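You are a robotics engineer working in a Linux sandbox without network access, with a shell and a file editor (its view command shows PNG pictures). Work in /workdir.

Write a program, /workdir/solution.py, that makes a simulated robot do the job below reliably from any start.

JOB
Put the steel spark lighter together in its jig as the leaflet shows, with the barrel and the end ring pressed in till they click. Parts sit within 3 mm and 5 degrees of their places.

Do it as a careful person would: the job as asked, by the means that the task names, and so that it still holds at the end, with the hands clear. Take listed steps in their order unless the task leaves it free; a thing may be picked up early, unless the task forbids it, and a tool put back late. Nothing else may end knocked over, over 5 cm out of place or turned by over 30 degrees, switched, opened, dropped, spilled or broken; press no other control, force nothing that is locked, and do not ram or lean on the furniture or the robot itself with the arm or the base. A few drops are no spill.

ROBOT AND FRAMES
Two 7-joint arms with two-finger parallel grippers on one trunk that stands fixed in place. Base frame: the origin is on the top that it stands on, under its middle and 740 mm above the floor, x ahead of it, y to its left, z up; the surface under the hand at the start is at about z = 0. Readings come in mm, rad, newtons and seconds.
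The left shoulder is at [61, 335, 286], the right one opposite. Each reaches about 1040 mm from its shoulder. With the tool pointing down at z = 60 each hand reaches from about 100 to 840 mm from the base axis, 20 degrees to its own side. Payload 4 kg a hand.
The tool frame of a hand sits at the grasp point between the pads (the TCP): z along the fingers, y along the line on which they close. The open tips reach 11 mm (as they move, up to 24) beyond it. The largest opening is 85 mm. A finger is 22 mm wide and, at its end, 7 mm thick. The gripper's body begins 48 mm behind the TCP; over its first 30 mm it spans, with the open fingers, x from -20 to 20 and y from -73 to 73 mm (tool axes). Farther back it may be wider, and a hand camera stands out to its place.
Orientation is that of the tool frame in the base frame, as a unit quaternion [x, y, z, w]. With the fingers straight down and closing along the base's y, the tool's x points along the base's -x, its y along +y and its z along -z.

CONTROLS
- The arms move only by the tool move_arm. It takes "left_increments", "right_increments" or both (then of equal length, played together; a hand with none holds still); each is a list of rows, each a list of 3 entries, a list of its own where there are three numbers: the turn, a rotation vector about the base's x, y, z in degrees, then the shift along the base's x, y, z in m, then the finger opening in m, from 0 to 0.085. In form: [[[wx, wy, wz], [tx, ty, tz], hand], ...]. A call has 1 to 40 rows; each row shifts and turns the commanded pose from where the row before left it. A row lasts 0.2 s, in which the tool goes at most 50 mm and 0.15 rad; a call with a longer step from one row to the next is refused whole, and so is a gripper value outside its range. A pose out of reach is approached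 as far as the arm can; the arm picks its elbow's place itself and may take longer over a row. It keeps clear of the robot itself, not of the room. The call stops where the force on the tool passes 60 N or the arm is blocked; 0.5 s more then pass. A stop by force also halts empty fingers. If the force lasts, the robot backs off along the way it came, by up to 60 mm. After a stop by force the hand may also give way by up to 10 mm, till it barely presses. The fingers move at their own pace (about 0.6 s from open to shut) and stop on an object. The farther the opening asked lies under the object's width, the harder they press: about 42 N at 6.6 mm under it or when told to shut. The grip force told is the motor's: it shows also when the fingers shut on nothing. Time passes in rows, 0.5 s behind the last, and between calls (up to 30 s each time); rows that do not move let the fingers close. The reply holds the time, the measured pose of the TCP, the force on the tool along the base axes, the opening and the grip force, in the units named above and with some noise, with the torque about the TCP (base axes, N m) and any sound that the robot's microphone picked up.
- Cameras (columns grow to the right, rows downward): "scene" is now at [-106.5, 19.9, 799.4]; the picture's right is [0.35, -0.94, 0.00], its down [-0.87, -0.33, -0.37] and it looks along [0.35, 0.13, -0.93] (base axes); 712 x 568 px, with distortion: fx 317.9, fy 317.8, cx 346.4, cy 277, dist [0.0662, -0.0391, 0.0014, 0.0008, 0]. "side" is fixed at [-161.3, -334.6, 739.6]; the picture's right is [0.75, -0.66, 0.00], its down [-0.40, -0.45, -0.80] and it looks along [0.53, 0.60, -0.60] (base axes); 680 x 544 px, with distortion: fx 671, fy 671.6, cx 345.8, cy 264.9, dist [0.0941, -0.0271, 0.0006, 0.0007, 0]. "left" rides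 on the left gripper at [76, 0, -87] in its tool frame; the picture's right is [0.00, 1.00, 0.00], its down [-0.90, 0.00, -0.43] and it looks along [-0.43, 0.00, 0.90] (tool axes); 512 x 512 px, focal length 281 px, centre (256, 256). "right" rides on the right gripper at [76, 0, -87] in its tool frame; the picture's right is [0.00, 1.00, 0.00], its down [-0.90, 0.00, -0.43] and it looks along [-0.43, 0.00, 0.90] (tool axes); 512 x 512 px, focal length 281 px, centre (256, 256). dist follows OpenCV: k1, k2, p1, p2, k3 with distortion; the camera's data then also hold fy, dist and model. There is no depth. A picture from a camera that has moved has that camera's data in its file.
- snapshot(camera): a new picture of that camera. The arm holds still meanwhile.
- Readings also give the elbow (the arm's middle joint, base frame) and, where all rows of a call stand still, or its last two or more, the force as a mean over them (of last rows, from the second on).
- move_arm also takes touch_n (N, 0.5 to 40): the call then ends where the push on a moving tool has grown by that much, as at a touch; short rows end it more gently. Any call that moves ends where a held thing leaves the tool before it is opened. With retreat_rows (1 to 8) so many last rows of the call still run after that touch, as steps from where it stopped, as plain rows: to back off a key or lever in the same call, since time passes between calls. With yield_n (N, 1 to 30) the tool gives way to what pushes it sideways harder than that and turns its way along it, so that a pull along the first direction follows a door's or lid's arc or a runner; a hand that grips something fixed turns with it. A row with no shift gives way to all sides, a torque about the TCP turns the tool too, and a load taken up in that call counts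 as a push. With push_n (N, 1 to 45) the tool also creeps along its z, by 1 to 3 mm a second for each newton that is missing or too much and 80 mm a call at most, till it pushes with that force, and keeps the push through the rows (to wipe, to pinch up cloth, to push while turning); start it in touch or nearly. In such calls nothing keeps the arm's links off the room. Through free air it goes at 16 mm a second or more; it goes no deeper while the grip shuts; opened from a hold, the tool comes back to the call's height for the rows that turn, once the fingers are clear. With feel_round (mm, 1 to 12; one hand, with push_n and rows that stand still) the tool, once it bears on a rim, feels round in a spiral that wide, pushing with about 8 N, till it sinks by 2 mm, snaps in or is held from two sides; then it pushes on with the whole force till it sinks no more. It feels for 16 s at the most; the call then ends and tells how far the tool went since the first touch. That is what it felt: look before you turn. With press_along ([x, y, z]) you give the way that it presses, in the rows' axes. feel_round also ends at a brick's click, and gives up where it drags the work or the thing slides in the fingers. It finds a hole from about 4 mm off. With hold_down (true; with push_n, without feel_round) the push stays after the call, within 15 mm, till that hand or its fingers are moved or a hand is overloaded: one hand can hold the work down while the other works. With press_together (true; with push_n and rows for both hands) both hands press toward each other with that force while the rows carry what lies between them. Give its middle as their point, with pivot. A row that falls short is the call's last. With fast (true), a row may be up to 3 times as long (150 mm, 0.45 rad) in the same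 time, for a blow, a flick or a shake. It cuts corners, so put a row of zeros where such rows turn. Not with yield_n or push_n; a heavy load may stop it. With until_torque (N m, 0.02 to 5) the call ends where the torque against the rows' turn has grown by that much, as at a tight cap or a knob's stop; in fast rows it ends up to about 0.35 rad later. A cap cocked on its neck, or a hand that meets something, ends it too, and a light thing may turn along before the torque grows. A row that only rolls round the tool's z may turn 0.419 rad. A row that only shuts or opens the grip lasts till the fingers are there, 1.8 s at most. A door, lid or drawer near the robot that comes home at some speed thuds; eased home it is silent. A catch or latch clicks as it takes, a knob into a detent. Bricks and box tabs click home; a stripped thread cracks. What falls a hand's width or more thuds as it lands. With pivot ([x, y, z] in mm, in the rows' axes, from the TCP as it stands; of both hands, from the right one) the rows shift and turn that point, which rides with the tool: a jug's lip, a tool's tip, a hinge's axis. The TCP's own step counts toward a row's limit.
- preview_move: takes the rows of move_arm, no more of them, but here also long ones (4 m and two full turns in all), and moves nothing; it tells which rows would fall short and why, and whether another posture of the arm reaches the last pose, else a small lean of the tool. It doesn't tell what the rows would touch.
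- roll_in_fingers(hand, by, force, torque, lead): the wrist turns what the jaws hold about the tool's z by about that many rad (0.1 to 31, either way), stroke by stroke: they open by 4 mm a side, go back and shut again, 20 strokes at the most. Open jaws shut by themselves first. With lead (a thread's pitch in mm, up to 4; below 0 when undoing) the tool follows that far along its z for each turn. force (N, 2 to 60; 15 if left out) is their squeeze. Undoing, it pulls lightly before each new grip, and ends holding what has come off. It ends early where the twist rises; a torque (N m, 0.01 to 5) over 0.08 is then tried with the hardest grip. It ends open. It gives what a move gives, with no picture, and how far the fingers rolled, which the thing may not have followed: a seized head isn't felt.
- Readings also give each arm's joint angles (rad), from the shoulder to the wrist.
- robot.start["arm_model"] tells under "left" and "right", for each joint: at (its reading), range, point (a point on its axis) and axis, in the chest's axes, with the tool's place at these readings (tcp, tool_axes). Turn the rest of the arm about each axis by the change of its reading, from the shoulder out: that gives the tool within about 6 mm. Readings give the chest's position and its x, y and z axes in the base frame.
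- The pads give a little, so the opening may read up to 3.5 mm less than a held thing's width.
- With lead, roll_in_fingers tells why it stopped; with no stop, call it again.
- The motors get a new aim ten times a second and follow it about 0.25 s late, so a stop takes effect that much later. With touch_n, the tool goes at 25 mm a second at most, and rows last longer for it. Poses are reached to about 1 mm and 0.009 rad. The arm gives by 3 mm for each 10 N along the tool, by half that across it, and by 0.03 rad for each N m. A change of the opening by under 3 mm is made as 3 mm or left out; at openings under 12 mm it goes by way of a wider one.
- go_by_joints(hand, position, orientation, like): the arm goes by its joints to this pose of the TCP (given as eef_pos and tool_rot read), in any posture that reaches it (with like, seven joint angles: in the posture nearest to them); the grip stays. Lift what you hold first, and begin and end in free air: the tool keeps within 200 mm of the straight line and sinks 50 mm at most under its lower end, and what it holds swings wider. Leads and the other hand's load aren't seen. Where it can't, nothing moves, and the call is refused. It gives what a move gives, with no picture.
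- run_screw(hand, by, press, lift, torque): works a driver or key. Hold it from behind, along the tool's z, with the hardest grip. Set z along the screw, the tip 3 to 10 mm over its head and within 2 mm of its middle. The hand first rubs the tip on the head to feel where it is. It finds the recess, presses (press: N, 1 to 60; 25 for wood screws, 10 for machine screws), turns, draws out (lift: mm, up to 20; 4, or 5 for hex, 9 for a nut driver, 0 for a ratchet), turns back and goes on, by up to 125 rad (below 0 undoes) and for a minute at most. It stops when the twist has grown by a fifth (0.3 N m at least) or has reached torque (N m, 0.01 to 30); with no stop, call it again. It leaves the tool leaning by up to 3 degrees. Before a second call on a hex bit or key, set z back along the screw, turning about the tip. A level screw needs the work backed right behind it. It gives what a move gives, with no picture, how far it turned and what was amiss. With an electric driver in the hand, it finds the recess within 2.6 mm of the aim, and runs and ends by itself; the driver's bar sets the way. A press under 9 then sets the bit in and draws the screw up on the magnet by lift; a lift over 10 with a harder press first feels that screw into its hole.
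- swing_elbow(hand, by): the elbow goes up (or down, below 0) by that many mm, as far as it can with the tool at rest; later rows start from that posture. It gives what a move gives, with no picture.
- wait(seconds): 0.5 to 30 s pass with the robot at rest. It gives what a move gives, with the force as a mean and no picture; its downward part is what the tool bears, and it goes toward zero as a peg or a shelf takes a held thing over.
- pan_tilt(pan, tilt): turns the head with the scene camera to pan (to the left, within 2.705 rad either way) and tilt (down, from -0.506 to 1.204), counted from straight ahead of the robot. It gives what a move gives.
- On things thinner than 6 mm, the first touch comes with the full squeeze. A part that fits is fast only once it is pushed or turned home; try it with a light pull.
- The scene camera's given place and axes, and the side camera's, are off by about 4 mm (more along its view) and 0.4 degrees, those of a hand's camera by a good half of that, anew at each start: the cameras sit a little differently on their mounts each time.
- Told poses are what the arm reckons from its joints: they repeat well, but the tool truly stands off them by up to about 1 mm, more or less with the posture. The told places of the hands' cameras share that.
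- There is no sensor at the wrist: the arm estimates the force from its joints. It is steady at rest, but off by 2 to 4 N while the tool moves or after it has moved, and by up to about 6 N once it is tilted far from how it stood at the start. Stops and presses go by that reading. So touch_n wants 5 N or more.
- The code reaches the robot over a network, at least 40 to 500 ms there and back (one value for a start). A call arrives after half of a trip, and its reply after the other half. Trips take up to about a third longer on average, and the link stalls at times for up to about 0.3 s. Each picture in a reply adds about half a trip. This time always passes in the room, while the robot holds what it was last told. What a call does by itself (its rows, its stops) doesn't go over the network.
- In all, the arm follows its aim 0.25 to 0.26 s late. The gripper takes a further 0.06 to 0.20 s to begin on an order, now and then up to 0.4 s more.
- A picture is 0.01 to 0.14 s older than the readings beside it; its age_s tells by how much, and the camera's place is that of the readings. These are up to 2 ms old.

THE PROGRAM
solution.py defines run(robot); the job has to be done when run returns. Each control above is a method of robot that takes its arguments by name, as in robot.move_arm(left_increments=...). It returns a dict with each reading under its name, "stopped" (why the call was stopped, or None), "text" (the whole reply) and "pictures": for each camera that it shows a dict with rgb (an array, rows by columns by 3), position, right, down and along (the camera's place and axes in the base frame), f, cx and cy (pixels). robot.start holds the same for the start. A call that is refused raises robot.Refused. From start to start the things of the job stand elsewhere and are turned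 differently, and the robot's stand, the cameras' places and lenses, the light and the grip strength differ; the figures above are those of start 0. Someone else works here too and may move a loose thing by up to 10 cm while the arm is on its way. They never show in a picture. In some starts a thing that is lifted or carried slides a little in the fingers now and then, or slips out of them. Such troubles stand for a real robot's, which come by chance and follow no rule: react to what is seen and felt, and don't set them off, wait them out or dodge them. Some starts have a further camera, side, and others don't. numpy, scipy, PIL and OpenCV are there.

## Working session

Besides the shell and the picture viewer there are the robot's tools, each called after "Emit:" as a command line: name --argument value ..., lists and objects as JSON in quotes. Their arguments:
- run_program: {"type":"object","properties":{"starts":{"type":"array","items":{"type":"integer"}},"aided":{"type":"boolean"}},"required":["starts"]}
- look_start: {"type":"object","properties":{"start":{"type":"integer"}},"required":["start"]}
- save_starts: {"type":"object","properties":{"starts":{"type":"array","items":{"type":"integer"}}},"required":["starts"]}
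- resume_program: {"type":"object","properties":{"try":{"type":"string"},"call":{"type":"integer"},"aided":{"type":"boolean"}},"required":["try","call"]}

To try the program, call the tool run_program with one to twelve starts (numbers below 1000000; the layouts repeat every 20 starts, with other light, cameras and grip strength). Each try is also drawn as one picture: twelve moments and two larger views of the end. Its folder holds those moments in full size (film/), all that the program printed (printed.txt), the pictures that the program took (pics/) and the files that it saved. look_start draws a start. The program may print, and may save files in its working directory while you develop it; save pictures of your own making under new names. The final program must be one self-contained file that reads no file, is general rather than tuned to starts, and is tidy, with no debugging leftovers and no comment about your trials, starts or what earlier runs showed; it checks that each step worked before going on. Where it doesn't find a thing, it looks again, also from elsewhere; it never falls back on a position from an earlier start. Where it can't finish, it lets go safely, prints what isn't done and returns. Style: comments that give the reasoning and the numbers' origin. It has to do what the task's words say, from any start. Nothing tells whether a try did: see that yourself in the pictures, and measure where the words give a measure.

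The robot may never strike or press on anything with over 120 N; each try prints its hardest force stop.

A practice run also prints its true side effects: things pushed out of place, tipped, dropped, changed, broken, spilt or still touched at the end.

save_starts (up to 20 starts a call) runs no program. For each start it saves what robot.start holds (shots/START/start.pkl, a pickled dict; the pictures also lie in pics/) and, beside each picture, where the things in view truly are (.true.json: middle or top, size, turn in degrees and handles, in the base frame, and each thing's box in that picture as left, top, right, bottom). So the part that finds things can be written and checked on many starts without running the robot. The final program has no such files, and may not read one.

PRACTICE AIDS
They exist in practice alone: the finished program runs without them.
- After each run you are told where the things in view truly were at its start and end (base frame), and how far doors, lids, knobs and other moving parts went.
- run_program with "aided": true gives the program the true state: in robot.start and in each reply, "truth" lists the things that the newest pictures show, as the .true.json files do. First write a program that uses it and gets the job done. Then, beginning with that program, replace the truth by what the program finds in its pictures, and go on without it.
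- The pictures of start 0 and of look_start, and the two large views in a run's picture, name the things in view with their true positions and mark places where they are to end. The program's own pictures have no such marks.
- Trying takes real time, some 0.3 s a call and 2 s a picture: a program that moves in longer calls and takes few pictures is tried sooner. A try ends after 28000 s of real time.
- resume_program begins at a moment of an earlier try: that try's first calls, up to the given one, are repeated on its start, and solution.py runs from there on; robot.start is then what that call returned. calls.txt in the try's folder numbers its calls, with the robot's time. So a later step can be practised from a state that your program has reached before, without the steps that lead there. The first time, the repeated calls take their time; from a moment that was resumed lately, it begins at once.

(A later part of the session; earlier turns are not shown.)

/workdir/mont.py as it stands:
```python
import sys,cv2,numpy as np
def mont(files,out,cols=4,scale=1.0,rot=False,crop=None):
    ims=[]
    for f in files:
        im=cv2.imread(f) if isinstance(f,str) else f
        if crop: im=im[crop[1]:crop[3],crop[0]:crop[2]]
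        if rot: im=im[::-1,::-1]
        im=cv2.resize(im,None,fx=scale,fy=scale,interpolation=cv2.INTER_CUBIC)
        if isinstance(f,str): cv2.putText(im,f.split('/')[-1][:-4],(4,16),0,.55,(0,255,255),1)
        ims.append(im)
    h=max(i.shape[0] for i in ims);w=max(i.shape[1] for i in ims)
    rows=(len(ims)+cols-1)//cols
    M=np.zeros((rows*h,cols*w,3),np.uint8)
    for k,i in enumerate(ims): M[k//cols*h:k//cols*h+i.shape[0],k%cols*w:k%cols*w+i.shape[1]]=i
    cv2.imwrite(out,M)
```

```bash
cd /workdir; cat src/60_job.py
```

```text
# --------------------------------------------------------------------------
# The job
# --------------------------------------------------------------------------

# The leaflet's steps in their order. Heights are those of the part's foot over
# the foot of `base`, and follow from the parts' sizes:
#   seat     where it ends
#   mouth    where it would first meet what is already in the jig
#   gates    (thing, height) wherever it enters a close fit
#   let_go   where the fingers can open, and `lowest` where they open at the latest
Step = collections.namedtuple("Step", "base seat mouth gates let_go lowest")
STEPS = {
    "grip": Step("jig", 86, 92, [("jig", 92)], 87, 86),
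    "barrel": Step("grip", -72, 24, [("grip", 5)], -67, -72),
    "electrode": Step("barrel", 4, 142, [("barrel", 142), ("barrel", 66)], 64, 56),
    "crystal": Step("barrel", 90, 142, [("barrel", 142)], 137, 131),
    "slug": Step("barrel", 108, 142, [("barrel", 142)], 138, 134),
    "plunger": Step("barrel", 124, 142, [("barrel", 142)], 127, 124.5),
    "ring": Step("barrel", 134, 177, [("plunger", 168), ("barrel", 142)], 137, 134),
}
# How far (degrees) each can lean in its seat.
PLAY = {"jig": 0.1, "grip": 0.4, "barrel": 0.3, "plunger": 1.5, "ring": 2}
# These vanish in the barrel. Seen from above, the bore's share of yellow tells which one lies
# on top: 0.07 for the electrode's brass core, 0.8 for the crystal, none for the slug.
HIDDEN = {"electrode": (0.015, 0.12), "crystal": (0.2, 1), "slug": (0, 0.015)}
# These are pressed home with the fingertips: their gap (the ring's leaves the plunger free),
# how far the part stands proud if nothing pushes it, the force, and whether it clicks.
# A snap fit takes 45 N at the most; the plunger only drags in the bore, with about 9 N.
Press = collections.namedtuple("Press", "gap proud force clicks")
PRESSED = {"barrel": Press(0, 2, 45, True), "plunger": Press(0, 16, 25, False), "ring": Press(14, 2, 45, True)}
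# Survey points over the board (x, and y to the hand's own side); each new try takes the next.
SURVEYS = [(85, 150), (30, 260), (100, 50)]
# A part that is where the fit has it shows 0.45 to 0.7 of its edges.
SUPPORTED = 0.3


class Job:
    def __init__(self, robot):
        self.robot, self.readings = robot, dict(robot.start, sounds=[])
        self.world = {name: SHAPES[name].at(np.eye(4)) for name in ("table", "robot")}
        self.arms = left, right = [Arm(robot, side, self.readings, self.world) for side in ("left", "right")]
        left.other, right.other = right, left
        self.placed = []         # the parts that are in the jig
        self.worker = left       # the arm that put the last one in
        self.taken = None        # the last part taken, as it lay
        self.tried = []          # the grasps used in the present step

    # ---- Looking round

    def prepare(self):
        """Find the board, the leaflet and the jig, and learn how the hand cameras truly sit."""
        for arm in self.arms:
            # At the height of its home a hand is over the leaflet, the tallest thing on the table, and under the shelf.
            arm.rise(arm.home[2, 3] - arm.T[2, 3], 30)
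        for arm in self.arms:
            arm.park()
        self.world["board"] = self.glimpse_board()
        for attempt in range(len(SURVEYS)):
            views = self.overview(attempt)
            if self.find_furniture(views) and all(map(self.calibrate, self.arms, views)):
                for arm, view in zip(self.arms, views):
                    view.T = view.told @ arm.mount
                self.find_furniture(views, calibrated=True)
                return
        raise Setback("the board, the leaflet and the jig weren't all found")

    def glimpse_board(self):
        board = find_board([View(self.robot.start["pictures"]["scene"])])
        for pan in (0, 0.4, -0.4):
            if board is None:
                self.robot.pan_tilt(pan=pan, tilt=1.15)
                board = find_board([View(self.robot.snapshot(camera="scene")["pictures"]["scene"])])
        if board is None:
            raise Setback("the board wasn't found")
        return board

    def overview(self, attempt):
        """One picture from each hand, 430 mm up, which together show the board and all round it."""
        x, y = SURVEYS[attempt % len(SURVEYS)]
        views = []
        for arm in self.arms:
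            T = stance(self.world["board"].foot + (x, y * arm.sign, 0), 430, 0, 90)
            if arm.sign * (T - arm.other.T)[1, 3] < 280:
                arm.other.park()
            arm.opening = 0 if arm.load else 85
            arm.travel(T)
            views.append(arm.look())
        return views

    def find_furniture(self, views, calibrated=False):
        world = self.world
        board = find_board(views) or world["board"]
        leaflet = find_leaflet(views, board)
        if leaflet is None:
            return False
        flat = looseness((5, 5, 0.1), (0.01, 0.01, 1))
        camera = looseness(0.5, 0.1) if calibrated else looseness((2, 2, 3), 0.3)
        fit(views, [(board, flat), (leaflet, flat)], [([view], camera) for view in views], width=8)
        world.update(board=board, leaflet=leaflet, wall=SHAPES["wall"].at(leaflet.T))
        world.update({name: SHAPES[name].at(board.T @ shift(place)) for name, place in RACKED.items()})
        return calibrated or self.find(views, "jig")

    def calibrate(self, arm, overview):
        """Fit the camera's mount to pictures of the jig from three sides, where its errors show differently."""
        arm.other.park()
        jig, views = self.upright("jig"), [overview]
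        overview.T = overview.told @ arm.mount
        for side in (-1, 0, 1):
            arm.travel(stance(jig.foot + 50 * Z, 250, heading(jig.foot - arm.shoulder) + 110 * side, 68, aside=33 * side))
            views.append(arm.look())
        fit(views, [(jig, looseness((5, 5, 0.1), 0.05))], [(views, looseness((2, 2, 3), 0.3))], width=8)
        if min(Trace(view, jig, [], 2).support() for view in views) < SUPPORTED:
            return False
        arm.mount, self.world["jig"] = inv(overview.told) @ overview.T, jig
        return True

    def loose(self):
        held = [arm.load.name for arm in self.arms if arm.load]
        return [name for name in STEPS if name not in self.placed + held]

    def find(self, views, name):
        """Bring the thing up to date: where it was, else anywhere. It is forgotten if it isn't seen."""
        old = self.world.pop(name, None)
        score, body = track(views, old, self.world) if old else (0, None)
        if score < (FOUND if name in RACKED else LIKELY):
            score, body = max((score, body), search(views, name, self.world), key=lambda found: found[0])
        if score > FOUND:
            self.world[name] = body
        return score > FOUND

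    def survey(self, needed=()):
        """Find the jig and the loose parts; look from elsewhere while a needed one is missing."""
        # Big things first: each one that is found explains its own patch of colour.
        names = ["jig"] + sorted(self.loose(), key=lambda name: -np.ptp(SHAPES[name].corners, axis=0).max())
        jig = self.world["jig"]
        for attempt in range(len(SURVEYS)):
            views = self.overview(attempt)
            names = [name for name in names if not self.find(views, name)]
            if not set(names) & {"jig", *needed}:
                break
        moved = (self.world.setdefault("jig", jig).foot - jig.foot) * (1, 1, 0)
        for name in set(self.placed) - set(HIDDEN):
            self.world[name].T = shift(moved) @ self.world[name].T

    def inspect(self, name):
        """Measure the part from near by. Returns the arm that looked, or None if the part isn't found."""
        for attempt in range(3):
            if name in self.world:
                old = self.world[name]
                arm, poses = close_views(self.arms, old)
                arm.other.park()
                arm.opening, views = 85, []
                for T in poses:
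                    arm.travel(T)
                    views.append(arm.look())
                score, body = track(views, old, self.world)
                if score < (FOUND if name in RACKED else SURE):
                    score, body = max((score, body), search(views, name, self.world, old.middle), key=lambda found: found[0])
                if score > FOUND:
                    self.world[name] = body
                    if attempt or self.neighbours_stayed(views, body):
                        return arm
            self.survey([name])
        self.world.pop(name, None)
        return None

    def neighbours_stayed(self, views, body):
        """Check those parts that are near enough to have been put in the fingers' way."""
        for name in set(self.loose()) & set(self.world) - {body.name}:
            old = self.world[name]
            screens = [b for b in self.world.values() if b.name not in (name, "board", "table")]
            clear = [view for view in views if view.sees(old.corners, screens + view.screens).all()]
            if clear and np.linalg.norm((old.middle - body.middle)[:2]) < 170:
                if track(clear, old, self.world)[0] < FOUND - 0.2:
                    return False
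        return True

    # ---- Places in the jig

    def level(self, name):
        """The height from which the part's step is counted."""
        return self.world[STEPS[name].base].foot[2]

    def height(self, body):
        return body.foot[2] - self.level(body.name)

    def upright(self, name):
        """The jig or a part in it, righted and at its proper height."""
        body = self.world[name]
        T = about(body.middle, swing(body.axis, Z)) @ body.T
        T[2, 3] = ground(self.world, body.foot, name) if name == "jig" else self.level(name) + STEPS[name].seat
        return body.at(T)

    def opening(self, thing):
        """Where the thing takes the next part: at its top, but the grip at the hole in its floor."""
        return self.world[thing].foot if thing == "grip" else self.world[thing].top

    def seat(self, name, height, spin=0):
        """The part's pose at that height over its place; the grip's wings lie along the board."""
        x, y, _ = self.opening(STEPS[name].base)
        return shift(x, y, self.level(name) + height) @ turn(Z, heading(self.world["board"].T[:3, 1]) + spin)

    def seats(self, name):
        return [self.seat(name, STEPS[name].let_go, spin) for spin in ((0, 180) if name == "grip" else ROUND)]

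    def wing_error(self, grip):
        return wrap(heading(grip.T[:3, 0]) - heading(self.world["board"].T[:3, 1]), 180)

    # ---- Taking a part

    def direct_grasp(self, arms, body):
        """The best grasp that both takes the part as it lies and puts it in."""
        step = STEPS[body.name]
        return choose_grasp(arms, body, HANDLES[body.name], lambda load: self.seats(body.name),
                            step.mouth + HOVER - step.let_go, self.tried)

    def fetch(self, name):
        """Take the part with a grasp that can put it in; where there is none, first set it down better."""
        for _ in range(4):
            arm = self.inspect(name)
            if not arm:
                raise Setback(f"the {name} wasn't found")
            arms, body = [arm, arm.other], self.world[name]
            if grasp := self.direct_grasp(arms, body):
                self.pick(grasp)
                return grasp.arm
            spots = free_spots(self.world, name)
            for lying in ways_to_rest(name):
                # The grip comes to lie flat only when it is held by its wings.
                handles = HANDLES[name][-1:] if lying else HANDLES[name]
                if grasp := choose_grasp(arms, body, handles, lambda load: rests(load, spots, lying), 40, self.tried):
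                    self.pick(grasp)
                    self.set_down(grasp.arm, [lying])
                    break
            else:
                break
        raise Setback(f"no grasp reaches the {name}")

    def pick(self, grasp):
        arm, body = grasp.arm, self.world[grasp.load.name]
        self.tried.append(grasp)
        arm.other.park()
        arm.opening = grasp.opening
        height = hover_height(body, grasp.T, grasp.opening)
        arm.travel(shift(0, 0, height) @ grasp.T)
        # One more look: the part may have been moved, and this arm has errors of its own.
        score, seen = track([arm.look()], body, self.world, looseness((2, 2, 0.3), (0.5, 0.5, 3)))
        if score < FOUND - 0.1 or np.linalg.norm(seen.middle - body.middle) > 5:
            raise Setback(f"the {body.name} is no longer where it was")
        goal = shift((seen.middle - body.middle) * (1, 1, 0)) @ grasp.T
        arm.slide(shift(0, 0, height - HOVER + 4) @ goal, 8)
        if not arm.slide(goal, 3, touch_n=7) and arm.T[2, 3] > goal[2, 3] + 2:
            raise Setback(f"the fingers met something over the {body.name}")
        arm.set_fingers(0)
        arm.width = grasp.width
        if not arm.holds():
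            raise Setback(f"the fingers didn't close on the {body.name}")
        # The pads have centred the part; along them it is where the hand happened to stop.
        arm.load = body.at(shift((inv(arm.T) @ goal)[:3, 3] * (1, 0, 1)) @ grasp.load.T)
        self.taken = self.world.pop(body.name)
        # The rack's holes are 45 mm deep.
        arm.rise(60 if body.name in RACKED else 20, 6)
        self.check_hold(arm)

    def check_hold(self, arm):
        if not arm.holds():
            raise Slip(f"the {arm.load.name} slipped out of the fingers")

    def set_down(self, arm, ways):
        """Set the held part on the board, if possible so that the next grasp can put it in."""
        load = arm.load
        spots = free_spots(self.world, load.name)
        puts = itertools.chain(*(free_puts(arm, load, arm.width, rests(load, spots, lying), 40) for lying in ways))
        poses = [T for _, T in itertools.islice(puts, 15)]
        if not poses:
            raise Setback(f"there is no place to set the {load.name} down")
        T = next((T for T in poses if self.direct_grasp(self.arms, load.at(T @ load.T))), poses[0])
        # A part has to get out of the hand even if the other arm is stuck.
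        with contextlib.suppress(Setback):
            arm.other.park()
        arm.travel(shift(0, 0, 25) @ T)
        self.check_hold(arm)
        if arm.slide(shift(0, 0, 10) @ T, 3, touch_n=6):
            arm.slide(shift(0, 0, -1) @ T, 1.2, touch_n=5)
        self.world[load.name] = self.let_go(arm)

    def let_go(self, arm):
        """Open the fingers and lift them off the part, which is returned as it was let go."""
        body, arm.load = arm.held, None
        arm.set_fingers(arm.width + 12)
        arm.rise(hover_height(body, arm.T, arm.opening) + 10, 8)
        return body

    # ---- Putting a part in

    def watch(self, arm, aim, poses):
        """Bring the other hand to where it sees this one at those poses from the side."""
        arm.other.opening = 85
        for T in itertools.islice(side_views(arm.other, aim, poses), 8):
            with contextlib.suppress(NoWay):
                return arm.other.travel(T)
        raise Setback("the other hand can't get a view of the jig")

    def sight(self, arm, fresh=None, first=False):
        """Fit what is in the jig and in the hand to a picture from each hand. Returns their supports by name.

        A part and its hole show in the same pictures, so the cameras' and the arms'
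        errors drop out of the offset between them. `fresh` names a part whose height
        is in question; `first` says that the held one may have shifted since it was seen.
        """
        views = [arm.look(), arm.other.look()]
        cameras = [(views[:1], looseness(0.7, 0.15)), (views[1:], looseness(1.5, 0.3))]
        known, sought = [], []
        for name in ["jig"] + [name for name in self.placed if name not in (*HIDDEN, fresh)]:
            self.world[name] = self.upright(name)
            known.append((self.world[name], looseness((1, 1, 0.1 if name == "jig" else 0.6), (PLAY[name], PLAY[name], 3))))
        if fresh:
            sought.append((self.world[fresh], looseness((0.8, 0.8, 3), (PLAY[fresh], PLAY[fresh], 3))))
        if arm.load:
            # The pads leave a part free to slide along them and to swing about their line.
            spreads = ((3, 0.8, 3), (0.7, 2, 4)) if first else ((0.8, 0.6, 1.5), (0.2, 0.3, 1))
            sought.append((arm.held, looseness(*spreads, arm.T)))
        bodies = [body for body, _ in known + sought]
        fixed = [body for body in self.world.values() if body not in bodies]
        fit(views, known, cameras, fixed + bodies[len(known):], width=6)
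        supports = fit(views, known + sought, cameras, fixed, width=7 if first else 4 if fresh else 3)
        if arm.load:
            arm.load = arm.load.at(inv(arm.T) @ bodies[-1].T)
        return {body.name: support for body, support in zip(bodies, supports)}

    def aligned(self, arm, thing, height):
        """The tool pose that holds the part upright at that height, in line with the thing's opening."""
        held = arm.held
        righted = swing(held.axis, Z)
        if held.name == "grip":
            righted = turn(Z, -self.wing_error(held.at(righted @ held.T))) @ righted
        return shift(*self.opening(thing)[:2], self.level(held.name) + height) @ righted @ shift(-held.foot) @ arm.T

    def carry_over(self, arm):
        """Bring the held part over the jig, and the other hand beside it."""
        name = arm.load.name
        step = STEPS[name]
        lift = step.mouth + HOVER - step.let_go
        _, T = next(free_puts(arm, arm.load, arm.width, self.seats(name), lift), (0, None))
        if T is None:
            raise Setback(f"the {name} can't be put in as it is held")
        arm.other.park()
        arm.travel(shift(0, 0, lift) @ T)
        self.watch(arm, self.world[step.base].top, [T, arm.T])

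    def insert(self, arm):
        """Lower the held part into its place, by sight and by touch."""
        name = arm.load.name
        step = STEPS[name]
        for _ in range(3):
            self.check_hold(arm)
            supports = self.sight(arm, first=True)
            self.check_hold(arm)
            if min(supports[name], supports[step.base]) < SUPPORTED:
                raise Setback(f"the {name} or the {step.base} doesn't show where it should")
            arm.slide(self.aligned(arm, step.gates[0][0], step.mouth + 8), 5, touch_n=6)
            if all(any(self.pass_gate(arm, *gate) for _ in range(2)) for gate in step.gates):
                return
            arm.rise(step.mouth + HOVER - self.height(arm.held), 6)
        raise Setback(f"the {name} didn't go in")

    def pass_gate(self, arm, thing, gate):
        """Line the part up just over a close fit and lower it through. False if it doesn't get in."""
        name = arm.load.name
        step = STEPS[name]
        for _ in range(3):
            if abs(self.height(arm.held) - gate - 7) > 2.5:
                arm.slide(self.aligned(arm, thing, gate + 7), 4, touch_n=7)
            self.check_hold(arm)
            self.sight(arm)
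            here = self.aligned(arm, thing, gate + 7)
            if np.linalg.norm((here - arm.T)[:2, 3]) < 1.5:
                break
            arm.slide(here, 2, touch_n=7)
        near = self.aligned(arm, thing, gate + 1.5)
        arm.slide(near, 2, touch_n=6)
        if self.height(arm.held) > gate + 3:
            return False
        arm.settle(near, apply(inv(near), self.opening(thing)), 0.45)
        if (thing, gate) != step.gates[-1]:
            arm.slide(self.aligned(arm, thing, gate - 7), 1.2, touch_n=6)
            return self.height(arm.held) < gate - 4
        # As deep as the fingertips allow, so that the part has little way to fall.
        poses = [self.aligned(arm, thing, height) for height in np.arange(step.let_go, step.lowest - 0.1, -0.5)]
        free = np.cumprod(clearances(poses, hand_points(arm.width), self.world.values(), 1) >= 0)
        goal, through = poses[max(0, free.sum() - 1)], self.aligned(arm, thing, gate - 4)
        # Rows of 1.2 mm keep a touch under 10 N, less than makes a part slide in the fingers.
        legs = [(through, 1.2), (shift(0, 0, 6) @ goal, 3)] if through[2, 3] > goal[2, 3] + 10 else []
        all(arm.slide(T, mm, touch_n=18 if name == "plunger" else 6) for T, mm in legs + [(goal, 1.2)])
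        self.check_hold(arm)
        if name == "plunger":
            # It drags in the bore. Once it is in it stays in, since drawing it back would lift the lighter.
            self.sight(arm, first=True)
            return self.height(arm.held) < gate - 2
        if self.height(arm.held) > min(step.let_go + 2, gate - 1.2):
            return False
        # A short part can tip over the rim without any force to speak of.
        return name not in HIDDEN or (self.sight(arm)[name] > SUPPORTED
                                      and np.linalg.norm((arm.held.top - self.opening(thing))[:2]) < 2.5)

    def put_in(self, name):
        """One step of the leaflet, up to the check that the part is where it should be."""
        arm = self.worker = next((arm for arm in self.arms if arm.load), None) or self.fetch(name)
        self.readings["sounds"].clear()
        self.carry_over(arm)
        proud = PRESSED[name].proud if name in PRESSED else 0
        try:
            self.insert(arm)
            height = self.height(arm.held)
        except Slip:
            # What slips out over its hole may well fall into it.
            height = STEPS[name].seat + proud
        self.let_go(arm)
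        if name in HIDDEN:
            # A part that is nowhere round the jig is in the barrel, even if the light doesn't show it there.
            arrived = self.shows_in_barrel(arm, name) or not self.inspect(name)
        else:
            self.world[name] = SHAPES[name].at(self.seat(name, height))
            arrived = self.sits(arm, name, proud + 2.5)
        if not arrived:
            raise Setback(f"the {name} didn't end in its place")
        self.placed.append(name)

    def sits(self, arm, name, within):
        """Whether the pictures show the part that near (mm) to its height, and within 3 degrees."""
        support, body = self.sight(arm, fresh=name)[name], self.world[name]
        return (support > SUPPORTED and abs(self.height(body) - STEPS[name].seat) < within
                and body.tilt < 3.5 and (name != "grip" or abs(self.wing_error(body)) < 2.5))

    def shows_in_barrel(self, arm, name):
        """Look straight down the bore, from as near as the fingertips allow."""
        arm.other.park()
        arm.opening, barrel = 85, self.world["barrel"]
        arm.travel(easiest(arm, [stance(barrel.top, 135, azimuth, 90) for azimuth in ROUND], 85, arm.obstacles()))
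        view = arm.look()
        bore = view.cover([Body("bore", [rod(7, (-1, 0))], shift(barrel.top))])
        return HIDDEN[name][0] <= cv2.mean(view.colours["yellow"], bore)[0] <= HIDDEN[name][1]

    # ---- Pressing a part home, and setting the wings right

    def stand_by(self, name, gap):
        """Have the working hand wait upright over the part, with the other one watching.

        Returns the tool pose with the fingertips on the part, and how far over that they are clear of the plunger.
        """
        arm = self.worker
        rise = self.world["plunger" if name == "ring" else name].top[2] - self.world[name].top[2] + 8
        obstacles = [b for b in arm.obstacles(name, arm.other.home) if b.name != "plunger"]
        T = easiest(arm, [shift(self.world[name].top + fingertip(gap) * Z) @ turn(Z, spin) @ DOWN for spin in ROUND], gap, obstacles)
        waiting = shift(0, 0, rise + HOVER) @ T
        if np.linalg.norm(turn_vector(arm.T, T)) > 0.15 or np.linalg.norm((arm.T - waiting)[:3, 3]) > 40:
            arm.other.park()
            arm.opening = 36
            arm.travel(waiting)
            self.watch(arm, self.world[name].top, [T, waiting])
            if not self.sits(arm, name, PRESSED[name].proud + 2.5):
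                raise Setback(f"the {name} doesn't show in its place")
        return frame(T[:3, :3], self.world[name].top + fingertip(gap) * Z), rise

    def press_home(self, name):
        """Press the part down with the fingertips, and check its height and its click."""
        arm, (gap, _, force, clicks) = self.worker, PRESSED[name]
        T, rise = self.stand_by(name, gap)
        arm.opening = gap
        arm.slide(shift(0, 0, rise) @ T, 6, rest=2)
        arm.slide(shift(0, 0, 4) @ T, 3, touch_n=6)
        if arm.T[2, 3] < T[2, 3] + 6:
            arm.slide(shift(0, 0, -6) @ T, 1.2, touch_n=6)
            arm.play([], rest=12, push_n=force)
            if clicks and not self.heard_click():
                # The force may read 4 N high; 4 mm more add 7 N, which keeps under the arm's stop at 60 N.
                arm.rise(-4, 1)
            # The fingertips tell the part's height to half a millimetre.
            self.world[name].T = shift(0, 0, (arm.T - T)[2, 3]) @ self.world[name].T
        # After a push the aim lies up to 30 mm deep.
        arm.rise(30, 6)
        arm.opening = 36
        arm.slide(shift(0, 0, rise + HOVER) @ T, 8)
        if not self.sits(arm, name, 2.5) or clicks and not self.heard_click():
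            raise Setback(f"the {name} isn't home after pressing")

    def heard_click(self):
        return any("snap" in sound or "click" in sound for sound in self.readings["sounds"])

    def straighten(self, name):
        """The lighter turns freely in its jig. If the wings have come off their line, turn it back by its ring."""
        arm, (T, rise) = self.worker, self.stand_by("ring", 25)
        if self.sight(arm, fresh=name)[name] < SUPPORTED:
            raise Setback(f"the {name} doesn't show in its place")
        error = self.wing_error(self.world[name])
        if abs(error) > 2:
            hold = shift(0, 0, -9) @ T
            arm.slide(shift(0, 0, rise) @ T, 8)
            arm.slide(hold, 3, touch_n=7)
            arm.set_fingers(0)
            arm.slide(hold @ turn(Z, error), rest=2)
            arm.set_fingers(36)
            arm.rise(rise + HOVER + 9, 8)
            self.world[name].T = self.world[name].T @ turn(Z, -error)
            if not self.sits(arm, name, 2.5):
                raise Setback("the wings are still off their line")

    # ---- The whole job

    def get_clear(self):
        """Lift both hands out of the work, and let go of what is pinched but not held."""
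        for arm in self.arms:
            if arm.load and not arm.holds():
                # Its old place is the first at which it will be sought.
                arm.load, self.world[self.taken.name] = None, self.taken
            if arm.opening == 0 and not arm.load:
                arm.set_fingers(min(arm.gap + 12, 85))
        for arm in self.arms:
            # The longest part needs the hand at 300 mm to be clear of the jig; far out the arm can't get as high.
            lifts = [z for z in range(0, int(300 - arm.T[2, 3]), 10) if arm.strain(shift(0, 0, z) @ arm.T) < 1.1]
            arm.rise(max(lifts, default=0), 12)

    def unload(self):
        for arm in self.arms:
            if arm.load:
                self.set_down(arm, ways_to_rest(arm.load.name))

    def persist(self, action, name):
        """Try a step up to eight times, each from a fresh survey. A hold that has failed twice is given up."""
        self.tried = []
        for attempt in range(8):
            try:
                if attempt:
                    self.get_clear()
                    self.survey()
                if attempt % 2 == 0:
                    self.unload()
                return action(name)
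            except (Setback, self.robot.Refused) as setback:
                print(f"Setback with the {name}: {setback}.")
        raise Setback(f"the {name} couldn't be put in its place")

    def work(self):
        self.prepare()
        self.survey(self.loose())
        for name in STEPS:
            self.persist(self.put_in, name)
            if name in PRESSED:
                self.persist(self.press_home, name)
        self.persist(self.straighten, "grip")
        # The plunger rests on the hidden parts, so its height vouches for them.
        amiss = [name for name in STEPS if name not in HIDDEN and not self.sits(self.worker, name, 3)]
        if amiss:
            raise Setback(f"the last pictures don't show the {' and the '.join(amiss)} in place")

    def finish(self):
        """Put down what is still held, and take the hands away."""
        for action in [self.get_clear, self.unload] + [arm.park for arm in self.arms]:
            try:
                action()
            except (Setback, self.robot.Refused) as setback:
                print(f"While clearing away: {setback}.")


def run(robot):
    job = Job(robot)
    try:
        job.work()
        print("The lighter is put together, and the barrel and the ring have clicked.")
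    except (Setback, robot.Refused) as setback:
        print(f"Not done: {setback}. Not in the jig: {', '.join(n for n in STEPS if n not in job.placed) or 'nothing'}.")
    job.finish()
```

```bash
cd /workdir; python - <<'E'
from PIL import Image
ims=[Image.open(f'runs/022_start9/pics/{n}_left.png').convert('RGB') for n in ('069','072','074')]
W=sum(i.width for i in ims)
o=Image.new('RGB',(W,512))
for k,i in enumerate(ims): o.paste(i,(512*k,0))
o=o.resize((int(W*1.3),int(512*1.3)),Image.LANCZOS)
o.save('a.png')
E
cat src/20_shapes.py; cat dev/twist.py; cat dev/hooks.py
```

```text
# --------------------------------------------------------------------------
# The kit and the robot. All sizes (mm) are measured in close hand-camera
# pictures. A part's origin is the middle of its foot, z runs up its axis.
# --------------------------------------------------------------------------

def wing(sign):
    outline = [(11.5, 12.1), (17, 15.8), (20.9, 16.3), (25.7, 16.3), (30.5, 13.8), (31.9, 15.3), (27.2, 21.2), (19.7, 23), (11.5, 23.3)]
    return Solid([(sign * x, z) for x, z in outline][::sign], (-5.1, 5.1), marks=[5, 6] if sign > 0 else [3, 2], colour="red")


SHAPES = {name: Body(name, solids) for name, solids in {
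    "jig": [rod(47.8, (0, 11.6), marks=[1, 2], colour="grey"),
            Solid([(7, 11.6), (17, 11.6), (17.1, 91.7), (13.7, 91.9), (13.5, 86), (7, 86)], marks=[1, 2, 3, 5], colour="grey")],
    "grip": [Solid([(7, 0), (11.9, 0.3), (11.9, 23.7), (10.2, 24), (10.2, 5), (7, 5)], marks=[0, 1, 2, 3, 5], colour="red"),
             wing(1), wing(-1)],
    "barrel": [Solid([(4, 0), (6, 0), (6, 76), (9.5, 77), (9.5, 141.8), (8, 142), (8, 80), (4, 80)], marks=[1, 3, 4, 5], colour="grey")],
    "electrode": [Solid([(0, 0), (0.7, 0), (0.7, 5), (3.5, 9), (3.5, 76), (0, 76)], marks=[], colour="grey"),
                  Solid([(0, 76), (7, 76.2), (7, 85.8), (2.8, 86), (0, 86)], marks=[1, 2, 3], colour="grey")],
    "crystal": [Solid([(0, 0), (4.4, 0), (6.9, 0.3), (6.9, 17.7), (4.4, 18), (0, 18)], marks=[1, 2, 3, 4], colour="yellow")],
    "slug": [Solid([(0, 0), (6.85, 0.3), (6.85, 13.7), (0, 14)], colour="black")],
    "plunger": [Solid([(0, 0), (6.9, 0.5), (6.9, 14.6), (5.2, 15), (5.2, 44.5), (0, 44.5)], marks=[1, 2]),
                Solid([(0, 44.5), (5.5, 44.5), (5.5, 49.7), (4.4, 51.9), (0, 53)], marks=[1, 3], colour="red")],
    "ring": [Solid([(10, 0), (12.35, 0.3), (12.35, 11.7), (5.8, 12), (5.8, 8), (10, 8)], marks=[0, 1, 2, 3], colour="black")],
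    # The board with its rack and its holder block; x points away from the robot.
    "board": [box((-120, 120), (-280, 280), (0, 11)),
              box((44.5, 80.5), (75.5, 180.5), (11, 56)),
              box((28, 64), (-223, -187), (11, 27))],
    # The leaflet stands like a tent; its origin is the middle of its front edge.
    "leaflet": [Solid([(0, 0), (193, 0), (96.5, 265)], (-210, 210))],
    # The wall is close behind the leaflet.
    "wall": [box((193, 600), (-2000, 2000), (0, 2000))],
    "table": [box((-2000, 2000), (-2000, 2000), (-100, 0))],
    # The head's mast with its foot plate, and the columns that the arms stand on.
    "robot": [Solid([(-110, 0), (80, 0), (80, 125), (20, 135), (-70, 860), (-200, 860)], (-45, 45)),
              box((5, 115), (275, 385), (0, 345)), box((5, 115), (-385, -275), (0, 345))],
}.items()}

DOWN = frame(np.diag([-1.0, 1.0, -1.0]))
LENS = np.array([76, 0, -87.0])


def fingertip(gap):
    """How far the tips reach beyond the TCP at that gap, as found by touching the table."""
    return float(np.interp(gap, [0, 14, 25, 45, 65, 85], [23.9, 24.4, 23.7, 22.1, 17.6, 11.1]))


@functools.lru_cache(None)
def hand_shape(gap):
    """The hand's envelope in the tool frame: fingers first, the camera last."""
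    t, g = fingertip(gap), gap / 2
    solids = [box((-x, x), (side * g, side * y), z) for x, y, z in [
        (11, g + 7.5, (t - 6, t)), (11, g + 14.5, (t - 36, t - 5)),
        (14, min(g + 36, 75), (t - 52, t - 36)), (18, 75, (-92, t - 50))] for side in (1, -1)]
    return Body("hand", solids + [
        box((-20, 20), (-42, 42), (-100, -48)), rod(40, (-340, -98)), box((-56, -31), (-32, 32), (-118, -80)),
        box((35, 80), (-48, 48), (-166, -135)), box((35, 99), (-12, 12), (-113, -80))])


@functools.lru_cache(None)
def hand_points(gap, steps=(1.8, 1.8, 5, 5) + (12,) * 9):
    """Points on the hand: close together on the fingertips, which go among the small parts."""
    return np.vstack([s.skin(step) for s, step in zip(hand_shape(gap).solids, steps)])


def finger_points(gap):
    return hand_points(gap, (2.5, 2.5, 8, 8))
_we = Job.wing_error
Job.wing_error = lambda j, g: _we(j, g) - (0 if 'ring' in j.placed else 7)
VERB = 1
VIEWS = []
def _wrap(cls, name, after):
    f = getattr(cls, name)
    def g(self, *a, **k):
        n = len(VIEWS); r = f(self, *a, **k); after(self, r, VIEWS[n:], *a, **k); return r
    setattr(cls, name, g)
def _say(*a):
    if VERB: print('#%d t%.0f' % (R.n, R.clock), *a)
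def _log(job, tag, views):
    LOG.append(('scene', tag, R.n, [_v(v) for v in views], [_b(b) for b in job.world.values()], [_b(a.load.at(a.T @ a.load.T)) for a in job.arms if a.load], dict(R.truth)))
def _err(b):
    o = R.truth.get(b.name)
    return '' if not o else 'e%s/%d' % ((b.middle - o['centre']).round(1), o['tilt'])
_wrap(Arm, 'look', lambda s, r, v: VIEWS.append(r))
def _sight(job, r, views, arm, fresh=None, first=0):
    _log(job, 'sight', views)
    n = arm.load.name if arm.load else fresh or job.placed[-1]
    b = arm.load.at(arm.T @ arm.load.T) if arm.load else job.world.get(n)
    if b is None: return _say('sight', r)
    ref = job.world['jig' if n == 'grip' else 'grip' if n == 'barrel' else 'barrel']
    at = ref.top if n != 'barrel' else ref.foot
    p = apply(b.T, (0, 0, 76 if n == 'electrode' else 0))
    if VERB > 1 or not arm.load: _say(' sight', n, 'h %.1f' % job.height(b), 'off', (p - at)[:2], 'tilt %.1f' % b.tilt, 'wing %.1f' % job.wing_error(b if n == 'grip' else job.world['grip']), 'sup', np.array(list(r.values())), _err(b))
_wrap(Job, 'sight', _sight)
_wrap(Job, 'inspect', lambda j, r, v, n: _say('inspect', n, 'NOT FOUND') if not r else (_log(j, 'inspect ' + n, v[-2:]), _say('inspect', n, r.side, j.world[n].middle.round(0), 'tilt %.0f' % j.world[n].tilt, _err(j.world[n]))))
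_wrap(Job, 'survey', lambda j, r, v, *a: (_log(j, 'survey', v), _say('survey', len(v), 'missing', [n for n in j.loose() if n not in j.world])))
_wrap(Job, 'pick', lambda j, r, v, g: (_log(j, 'pick', v), _say(' pick', g.arm.side, 'cost %.1f lean %.0f pitch %.0f gap %.1f' % (g.cost, angle(g.T[:3, 2], -Z), angle(g.load.axis, -Z), g.arm.read('finger_gap')))))
_wrap(Job, 'pass_gate', lambda j, r, v, arm, *a: _say(' gate', a, r, 'h %.1f' % j.height(arm.held), 'F', arm.read('force'), 'looks', len(v) // 2))
_wrap(Job, 'press_home', lambda j, r, v, n: _say(' press', n, j.readings['sounds']))
_wrap(Job, 'shows_in_barrel', lambda j, r, v, a, n: (_log(j, 'installed ' + n, v[-1:]), _say(' bore', n, r, '%.3f' % cv2.mean(v[-1].colours['yellow'], v[-1].cover([Body('b', [rod(7, (-1, 0))], shift(j.world['barrel'].top))]))[0])))
_wrap(Job, 'set_down', lambda j, r, v, a, w: _say(' set down', a.side, w, 'F', a.read('force')))
_wrap(Job, 'straighten', lambda j, r, v, n: _say(' straighten looks', len(v) // 2, 'wing %.1f' % j.wing_error(j.world['grip'])))
```

View /workdir/a.png

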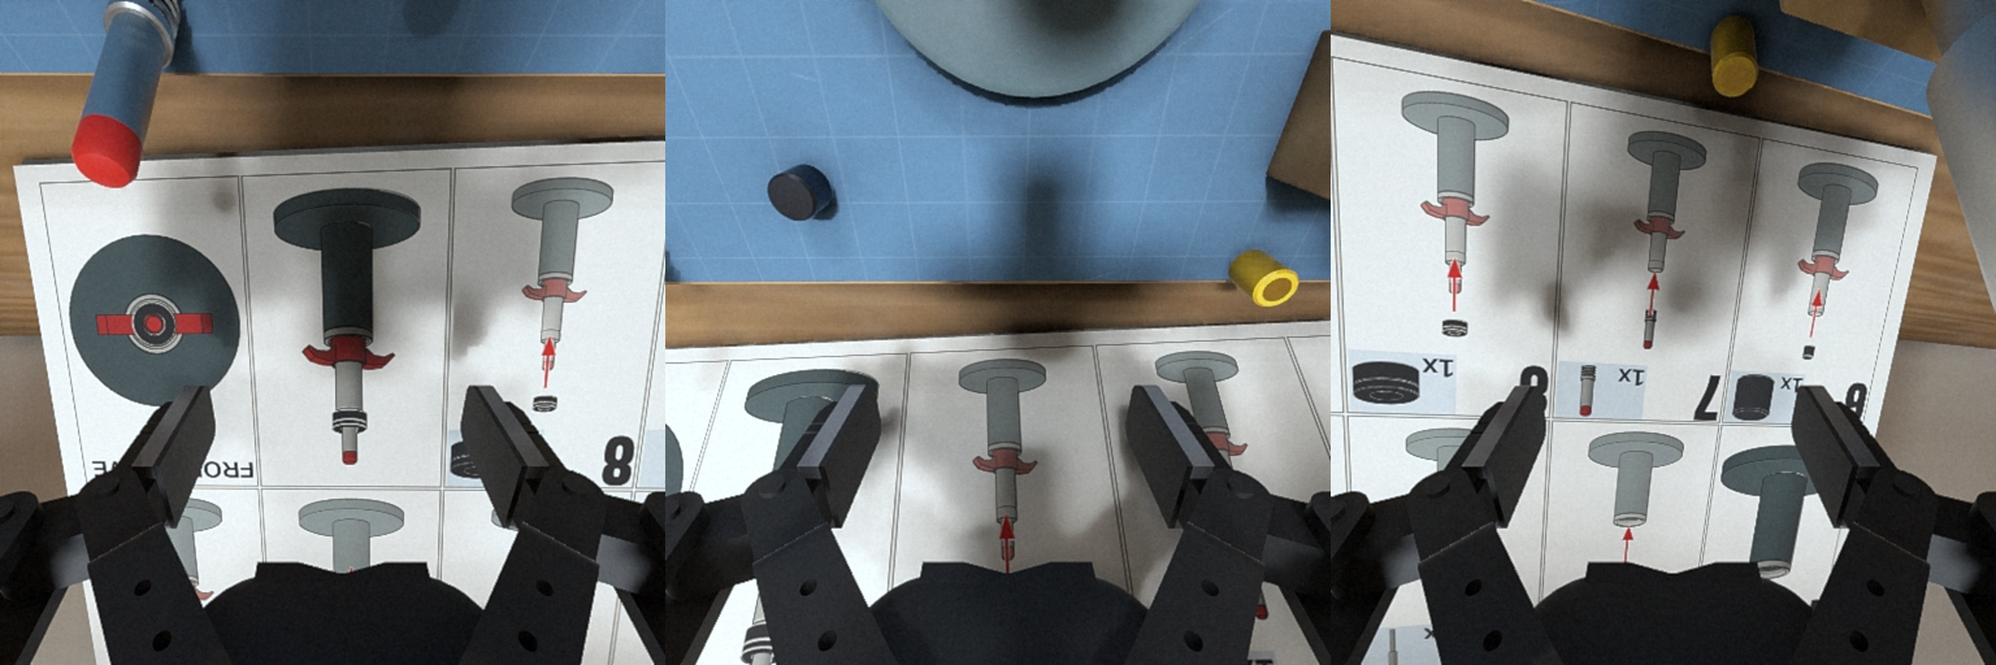

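```bash
cd /workdir; cat runs/022_start9/pics/069_left.json; ls runs/022_start9; cat dev/ut.py; tail -40 solution.py
```

```text
{"position": [403.1, -121.9, 112.3], "right": [-0.0033, 1.0, -0.0031], "down": [0.3384, 0.004, 0.941], "along": [0.941, 0.0021, -0.3385], "f": 281.4, "cx": 256.0, "cy": 256.0, "age_s": 0.107}L.pkl
calls.txt
film
film.png
pics
printed.txt
solution.py
import glob,json,pickle,sys
import numpy as np,cv2
from mont import mont
np.set_printoptions(precision=2,suppress=True,linewidth=170)
def load_src(upto='99'):
    import types
    m=types.ModuleType('S'); src=''.join(open(f).read() for f in sorted(glob.glob('/workdir/src/*.py')) if f.split('/')[-1][:2]<=upto)
    open('/tmp/S.py','w').write(src); exec(compile(src,'/tmp/S.py','exec'),m.__dict__); return m
def pic(path):
    d=json.load(open(path[:-4]+'.json')); d['rgb']=cv2.imread(path)[:,:,::-1].copy(); return d
def overlay(S,view,bodies,tag='',size=420,margin=10,fixed=(),rot=True,plain=False,centre=None,half=None):
    P=np.vstack([view.project(b.skin(5)) for b in bodies]); c=(P.min(0)+P.max(0))/2; h=(P.max(0)-P.min(0)).max()/2+margin
    if centre is not None: c=np.array(centre,float)
    if half is not None: h=half
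    s=size/(2*h); M=np.array([[s,0,size/2-s*c[0]],[0,s,size/2-s*c[1]]])
    if rot: M=-M+[[0,0,size],[0,0,size]]
    im=cv2.warpAffine(np.ascontiguousarray(view.rgb[:,:,::-1]),M,(size,size),flags=cv2.INTER_CUBIC)
    im=(255*(im.clip(0,255)/255)**0.7).astype(np.uint8)
    if not plain:
      for b in bodies:
        t=S.Trace(view,b,[o for o in list(bodies)+list(fixed) if o is not b],2)
        if not t.count: continue
        m=t.match(np.zeros(t.count),.8).max(1)
        for p,w in zip(t.pixels@M[:,:2].T+M[:,2],m):
            cv2.circle(im,tuple(np.round(p*8).astype(int)),8,(0,255,0) if w>.35 else (255,0,255),-1,cv2.LINE_AA,3)
    cv2.putText(im,tag,(3,13),0,.45,(0,255,255),1)
    return im
class Run:
    def __init__(s,S,d):
        s.S=S; s.d=d if d.startswith('runs') else sorted(glob.glob(f'runs/*{d}'))[-1]; s.L=pickle.load(open(s.d+'/log.pkl','rb'))
        ns=[e[1] for e in s.L if e[0]=='call' and e[2]=='snapshot']
        fs=[f for f in sorted(glob.glob(s.d+'/pics/*.png'),key=lambda f:int(f.split('/')[-1].split('_')[0])) if '/000_' not in f]
        s.files=dict(zip(ns,fs)); s.truth=([e[1] for e in s.L if e[0]=='truth'] or [None])[-1]
    def file(s,n): return s.files[n[0]] if n[0] else f'{s.d}/pics/000_{n[1]}.png'
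    def body(s,b):
        S=s.S
        if b[0]=='hand': return S.Body('hand',S.hand_shape(int(round(b[3]))).solids[:b[2]],b[1])
        return S.SHAPES[b[0]].at(b[1].copy())
    def view(s,v):
        V=s.S.View(pic(s.file(v['n'])),screens=[s.body(b) for b in v['screens']]); V.T=v['T'].copy(); V.n=v['n']; return V
    def shots(s,tag,side=None): return [s.view(e[3]) for e in s.L if e[0]=='shot' and e[1]==tag and side in(None,e[2])]
def tomo(S,pairs,rs,zs,vis=True):
    """mean oriented edge strength on circles (r,z) of bodies; pairs=(view,body)"""
    a=np.linspace(0,2*np.pi,48,endpoint=False); Z,Rr,A=np.meshgrid(zs,rs,a,indexing='ij')
    P=np.stack([Rr*np.cos(A),Rr*np.sin(A),Z],-1).reshape(-1,3); Tn=np.stack([-np.sin(A),np.cos(A),0*A],-1).reshape(-1,3)
    acc=0
    for v,b in pairs:
        p=v.project(S.apply(b.T,P)); t=S.unit(v.project(S.apply(b.T,P+.1*Tn))-p)
        g=p.reshape(len(zs),-1,2); gx,gy=(S.sample(s,g).reshape(-1,3) for s in v.slopes); lev=S.sample(v.level,g).reshape(-1)
        ac=np.linalg.norm(-gx*t[:,1:]+gy*t[:,:1],axis=1)/lev; al=np.linalg.norm(gx*t[:,:1]+gy*t[:,1:],axis=1)/lev
        acc=acc+np.sqrt(np.maximum(ac-al,0)).reshape(len(zs),len(rs),-1).mean(2)
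    return acc/len(pairs)
def tomoimg(S,pairs,name,rr,zr,step=.2,px=24):
    rs=np.arange(*rr,step); zs=np.arange(*zr,step); m=tomo(S,pairs,rs,zs)
    from scipy.ndimage import maximum_filter
    pk=np.argwhere((m==maximum_filter(m,7))&(m>m.min()+.3*(m.max()-m.min())))
    print(name,'peaks',[(round(float(rs[j]),1),round(float(zs[i]),1),round(float(m[i,j]),2)) for i,j in sorted(pk,key=lambda q:-m[q[0],q[1]])[:9]])
    im=cv2.applyColorMap((255*(m-m.min())/(m.max()-m.min())).astype(np.uint8)[::-1],cv2.COLORMAP_INFERNO); im=cv2.resize(im,None,fx=px*step,fy=px*step,interpolation=cv2.INTER_CUBIC)
    for so in S.SHAPES[name].solids:
        if not so.y: cv2.polylines(im,[np.round(np.c_[(so.outline[:,0]-rs[0]+step/2)*px,(zs[-1]+step/2-so.outline[:,1])*px]).astype(np.int32)],True,(0,255,0),1)
    cv2.putText(im,name,(3,13),0,.45,(255,255,255),1); return im
def calibrated(S,R,side):
    J=np.array(R.truth['jig']['centre'])*[1,1,0]+[0,0,11]
    V=R.shots('calib',side)+R.shots('survey',side); jig=S.SHAPES['jig'].at(S.shift(J+[2,-2,0]))
    s=S.fit(V,[(jig,S.looseness((5,5,.1),.05))],[(V,S.looseness((2,2,3),.3))],width=8)
    return S.inv(V[0].told)@V[0].T,jig,V,s[0],J
DATA=sorted(glob.glob('runs/009*')+glob.glob('runs/010*'))
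def state(S,R,n):
    """A Job as it stood after call n (world from the last scene logged)."""
    class Rb: pass
    r=Rb(); r.start={}
    for e in R.L:
        if e[0]=='call' and e[1]<=n: r.start.update(e[4])
    J=S.Job(r); sc=[e for e in R.L if e[0]=='scene' and e[2]<=n][-1]
    for b in sc[4]: J.world[b[0]]=R.body(b)
    return J
def why(S,arm,goal):
    start=arm.aim; roll=arm.posture(start)[2]; joint=arm.sign*np.degrees(arm.read("joint angles")[6])
    swung=S.frame((S.swing(start[:3,2],goal[:3,2])@start)[:3,:3],goal[:3,3])
    spin=arm.posture(goal)[2]-(joint+S.wrap(roll-joint)+S.wrap(arm.posture(swung)[2]-roll))
    print('start',start[:3,3],'z',start[:3,2],'goal',goal[:3,3],'z',goal[:3,2],'spin %.0f roll %.0f joint %.0f -> %.0f'%(spin,roll,joint,arm.posture(goal)[2]))
    top=max(start[2,3],goal[2,3])
    for h in [None]+list(np.arange(top,max(top,420)+1,20)):
        A,B=(T if h is None else S.shift(0,0,h-T[2,3])@T for T in (start,goal)); ac=[A]+S.eased(A,B,spin,15)
        bad={b.name:round(float(arm.room(ac,85,[b],arm.load)),1) for b in arm.obstacles() if arm.room(ac,85,[b],arm.load)<11}
        st=[arm.strain(T) for T in ac]; i=int(np.argmax(st)); T=ac[i]; e,w,r=arm.posture(T)
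        print(h,'strain %.2f at %d/%d span %.0f bend %.0f roll %.0f tw %.0f'%(st[i],i,len(ac),np.linalg.norm(w-arm.shoulder),S.angle(w-e,T[:3,2]),r,S.angle(np.cross(e-arm.shoulder,w-e),np.cross(w-e,T[:3,2]))),bad)
        self.persist(self.straighten, "grip")
        # The plunger rests on the hidden parts, so its height vouches for them.
        amiss = [name for name in STEPS if name not in HIDDEN and not self.sits(self.worker, name, 3)]
        if amiss:
            raise Setback(f"the last pictures don't show the {' and the '.join(amiss)} in place")

    def finish(self):
        """Put down what is still held, and take the hands away."""
        for action in [self.get_clear, self.unload] + [arm.park for arm in self.arms]:
            try:
                action()
            except (Setback, self.robot.Refused) as setback:
                print(f"While clearing away: {setback}.")


def run(robot):
    job = Job(robot)
    try:
        job.work()
        print("The lighter is put together, and the barrel and the ring have clicked.")
    except (Setback, robot.Refused) as setback:
        print(f"Not done: {setback}. Not in the jig: {', '.join(n for n in STEPS if n not in job.placed) or 'nothing'}.")
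    job.finish()

def run(robot):
    J=Job(robot); J.prepare(); J.survey()
    L=J.world['leaflet']; n=unit(apply(L.T,(-265,0,96.5))-L.foot)
    for y,s in ((-84,.25),(0,.25),(84,.25)):
        target=apply(L.T,(96.5*s,y,265*s)); opts=[]
        for a in J.arms:
          for d in (135,150,170,200):
            for el,p in itertools.product((20,30,40,50),(10,20,30,45)):
              for az in (180,165,195):
                T=stance(target,d,az,el,p); opts.append((a.effort(T)+d/20+el/30+abs(az-180)/30,a,T))
        for c,a,T in cheapest(opts):
            if a.room([T],85,a.obstacles(other_at=a.other.home))>=3:
                try:
                    a.other.park(); a.travel(T); a.look(); print(a.side,c,T[:3,3]); break
                except NoWay: pass
    import pickle; pickle.dump(L.T,open('L.pkl','wb'))
```

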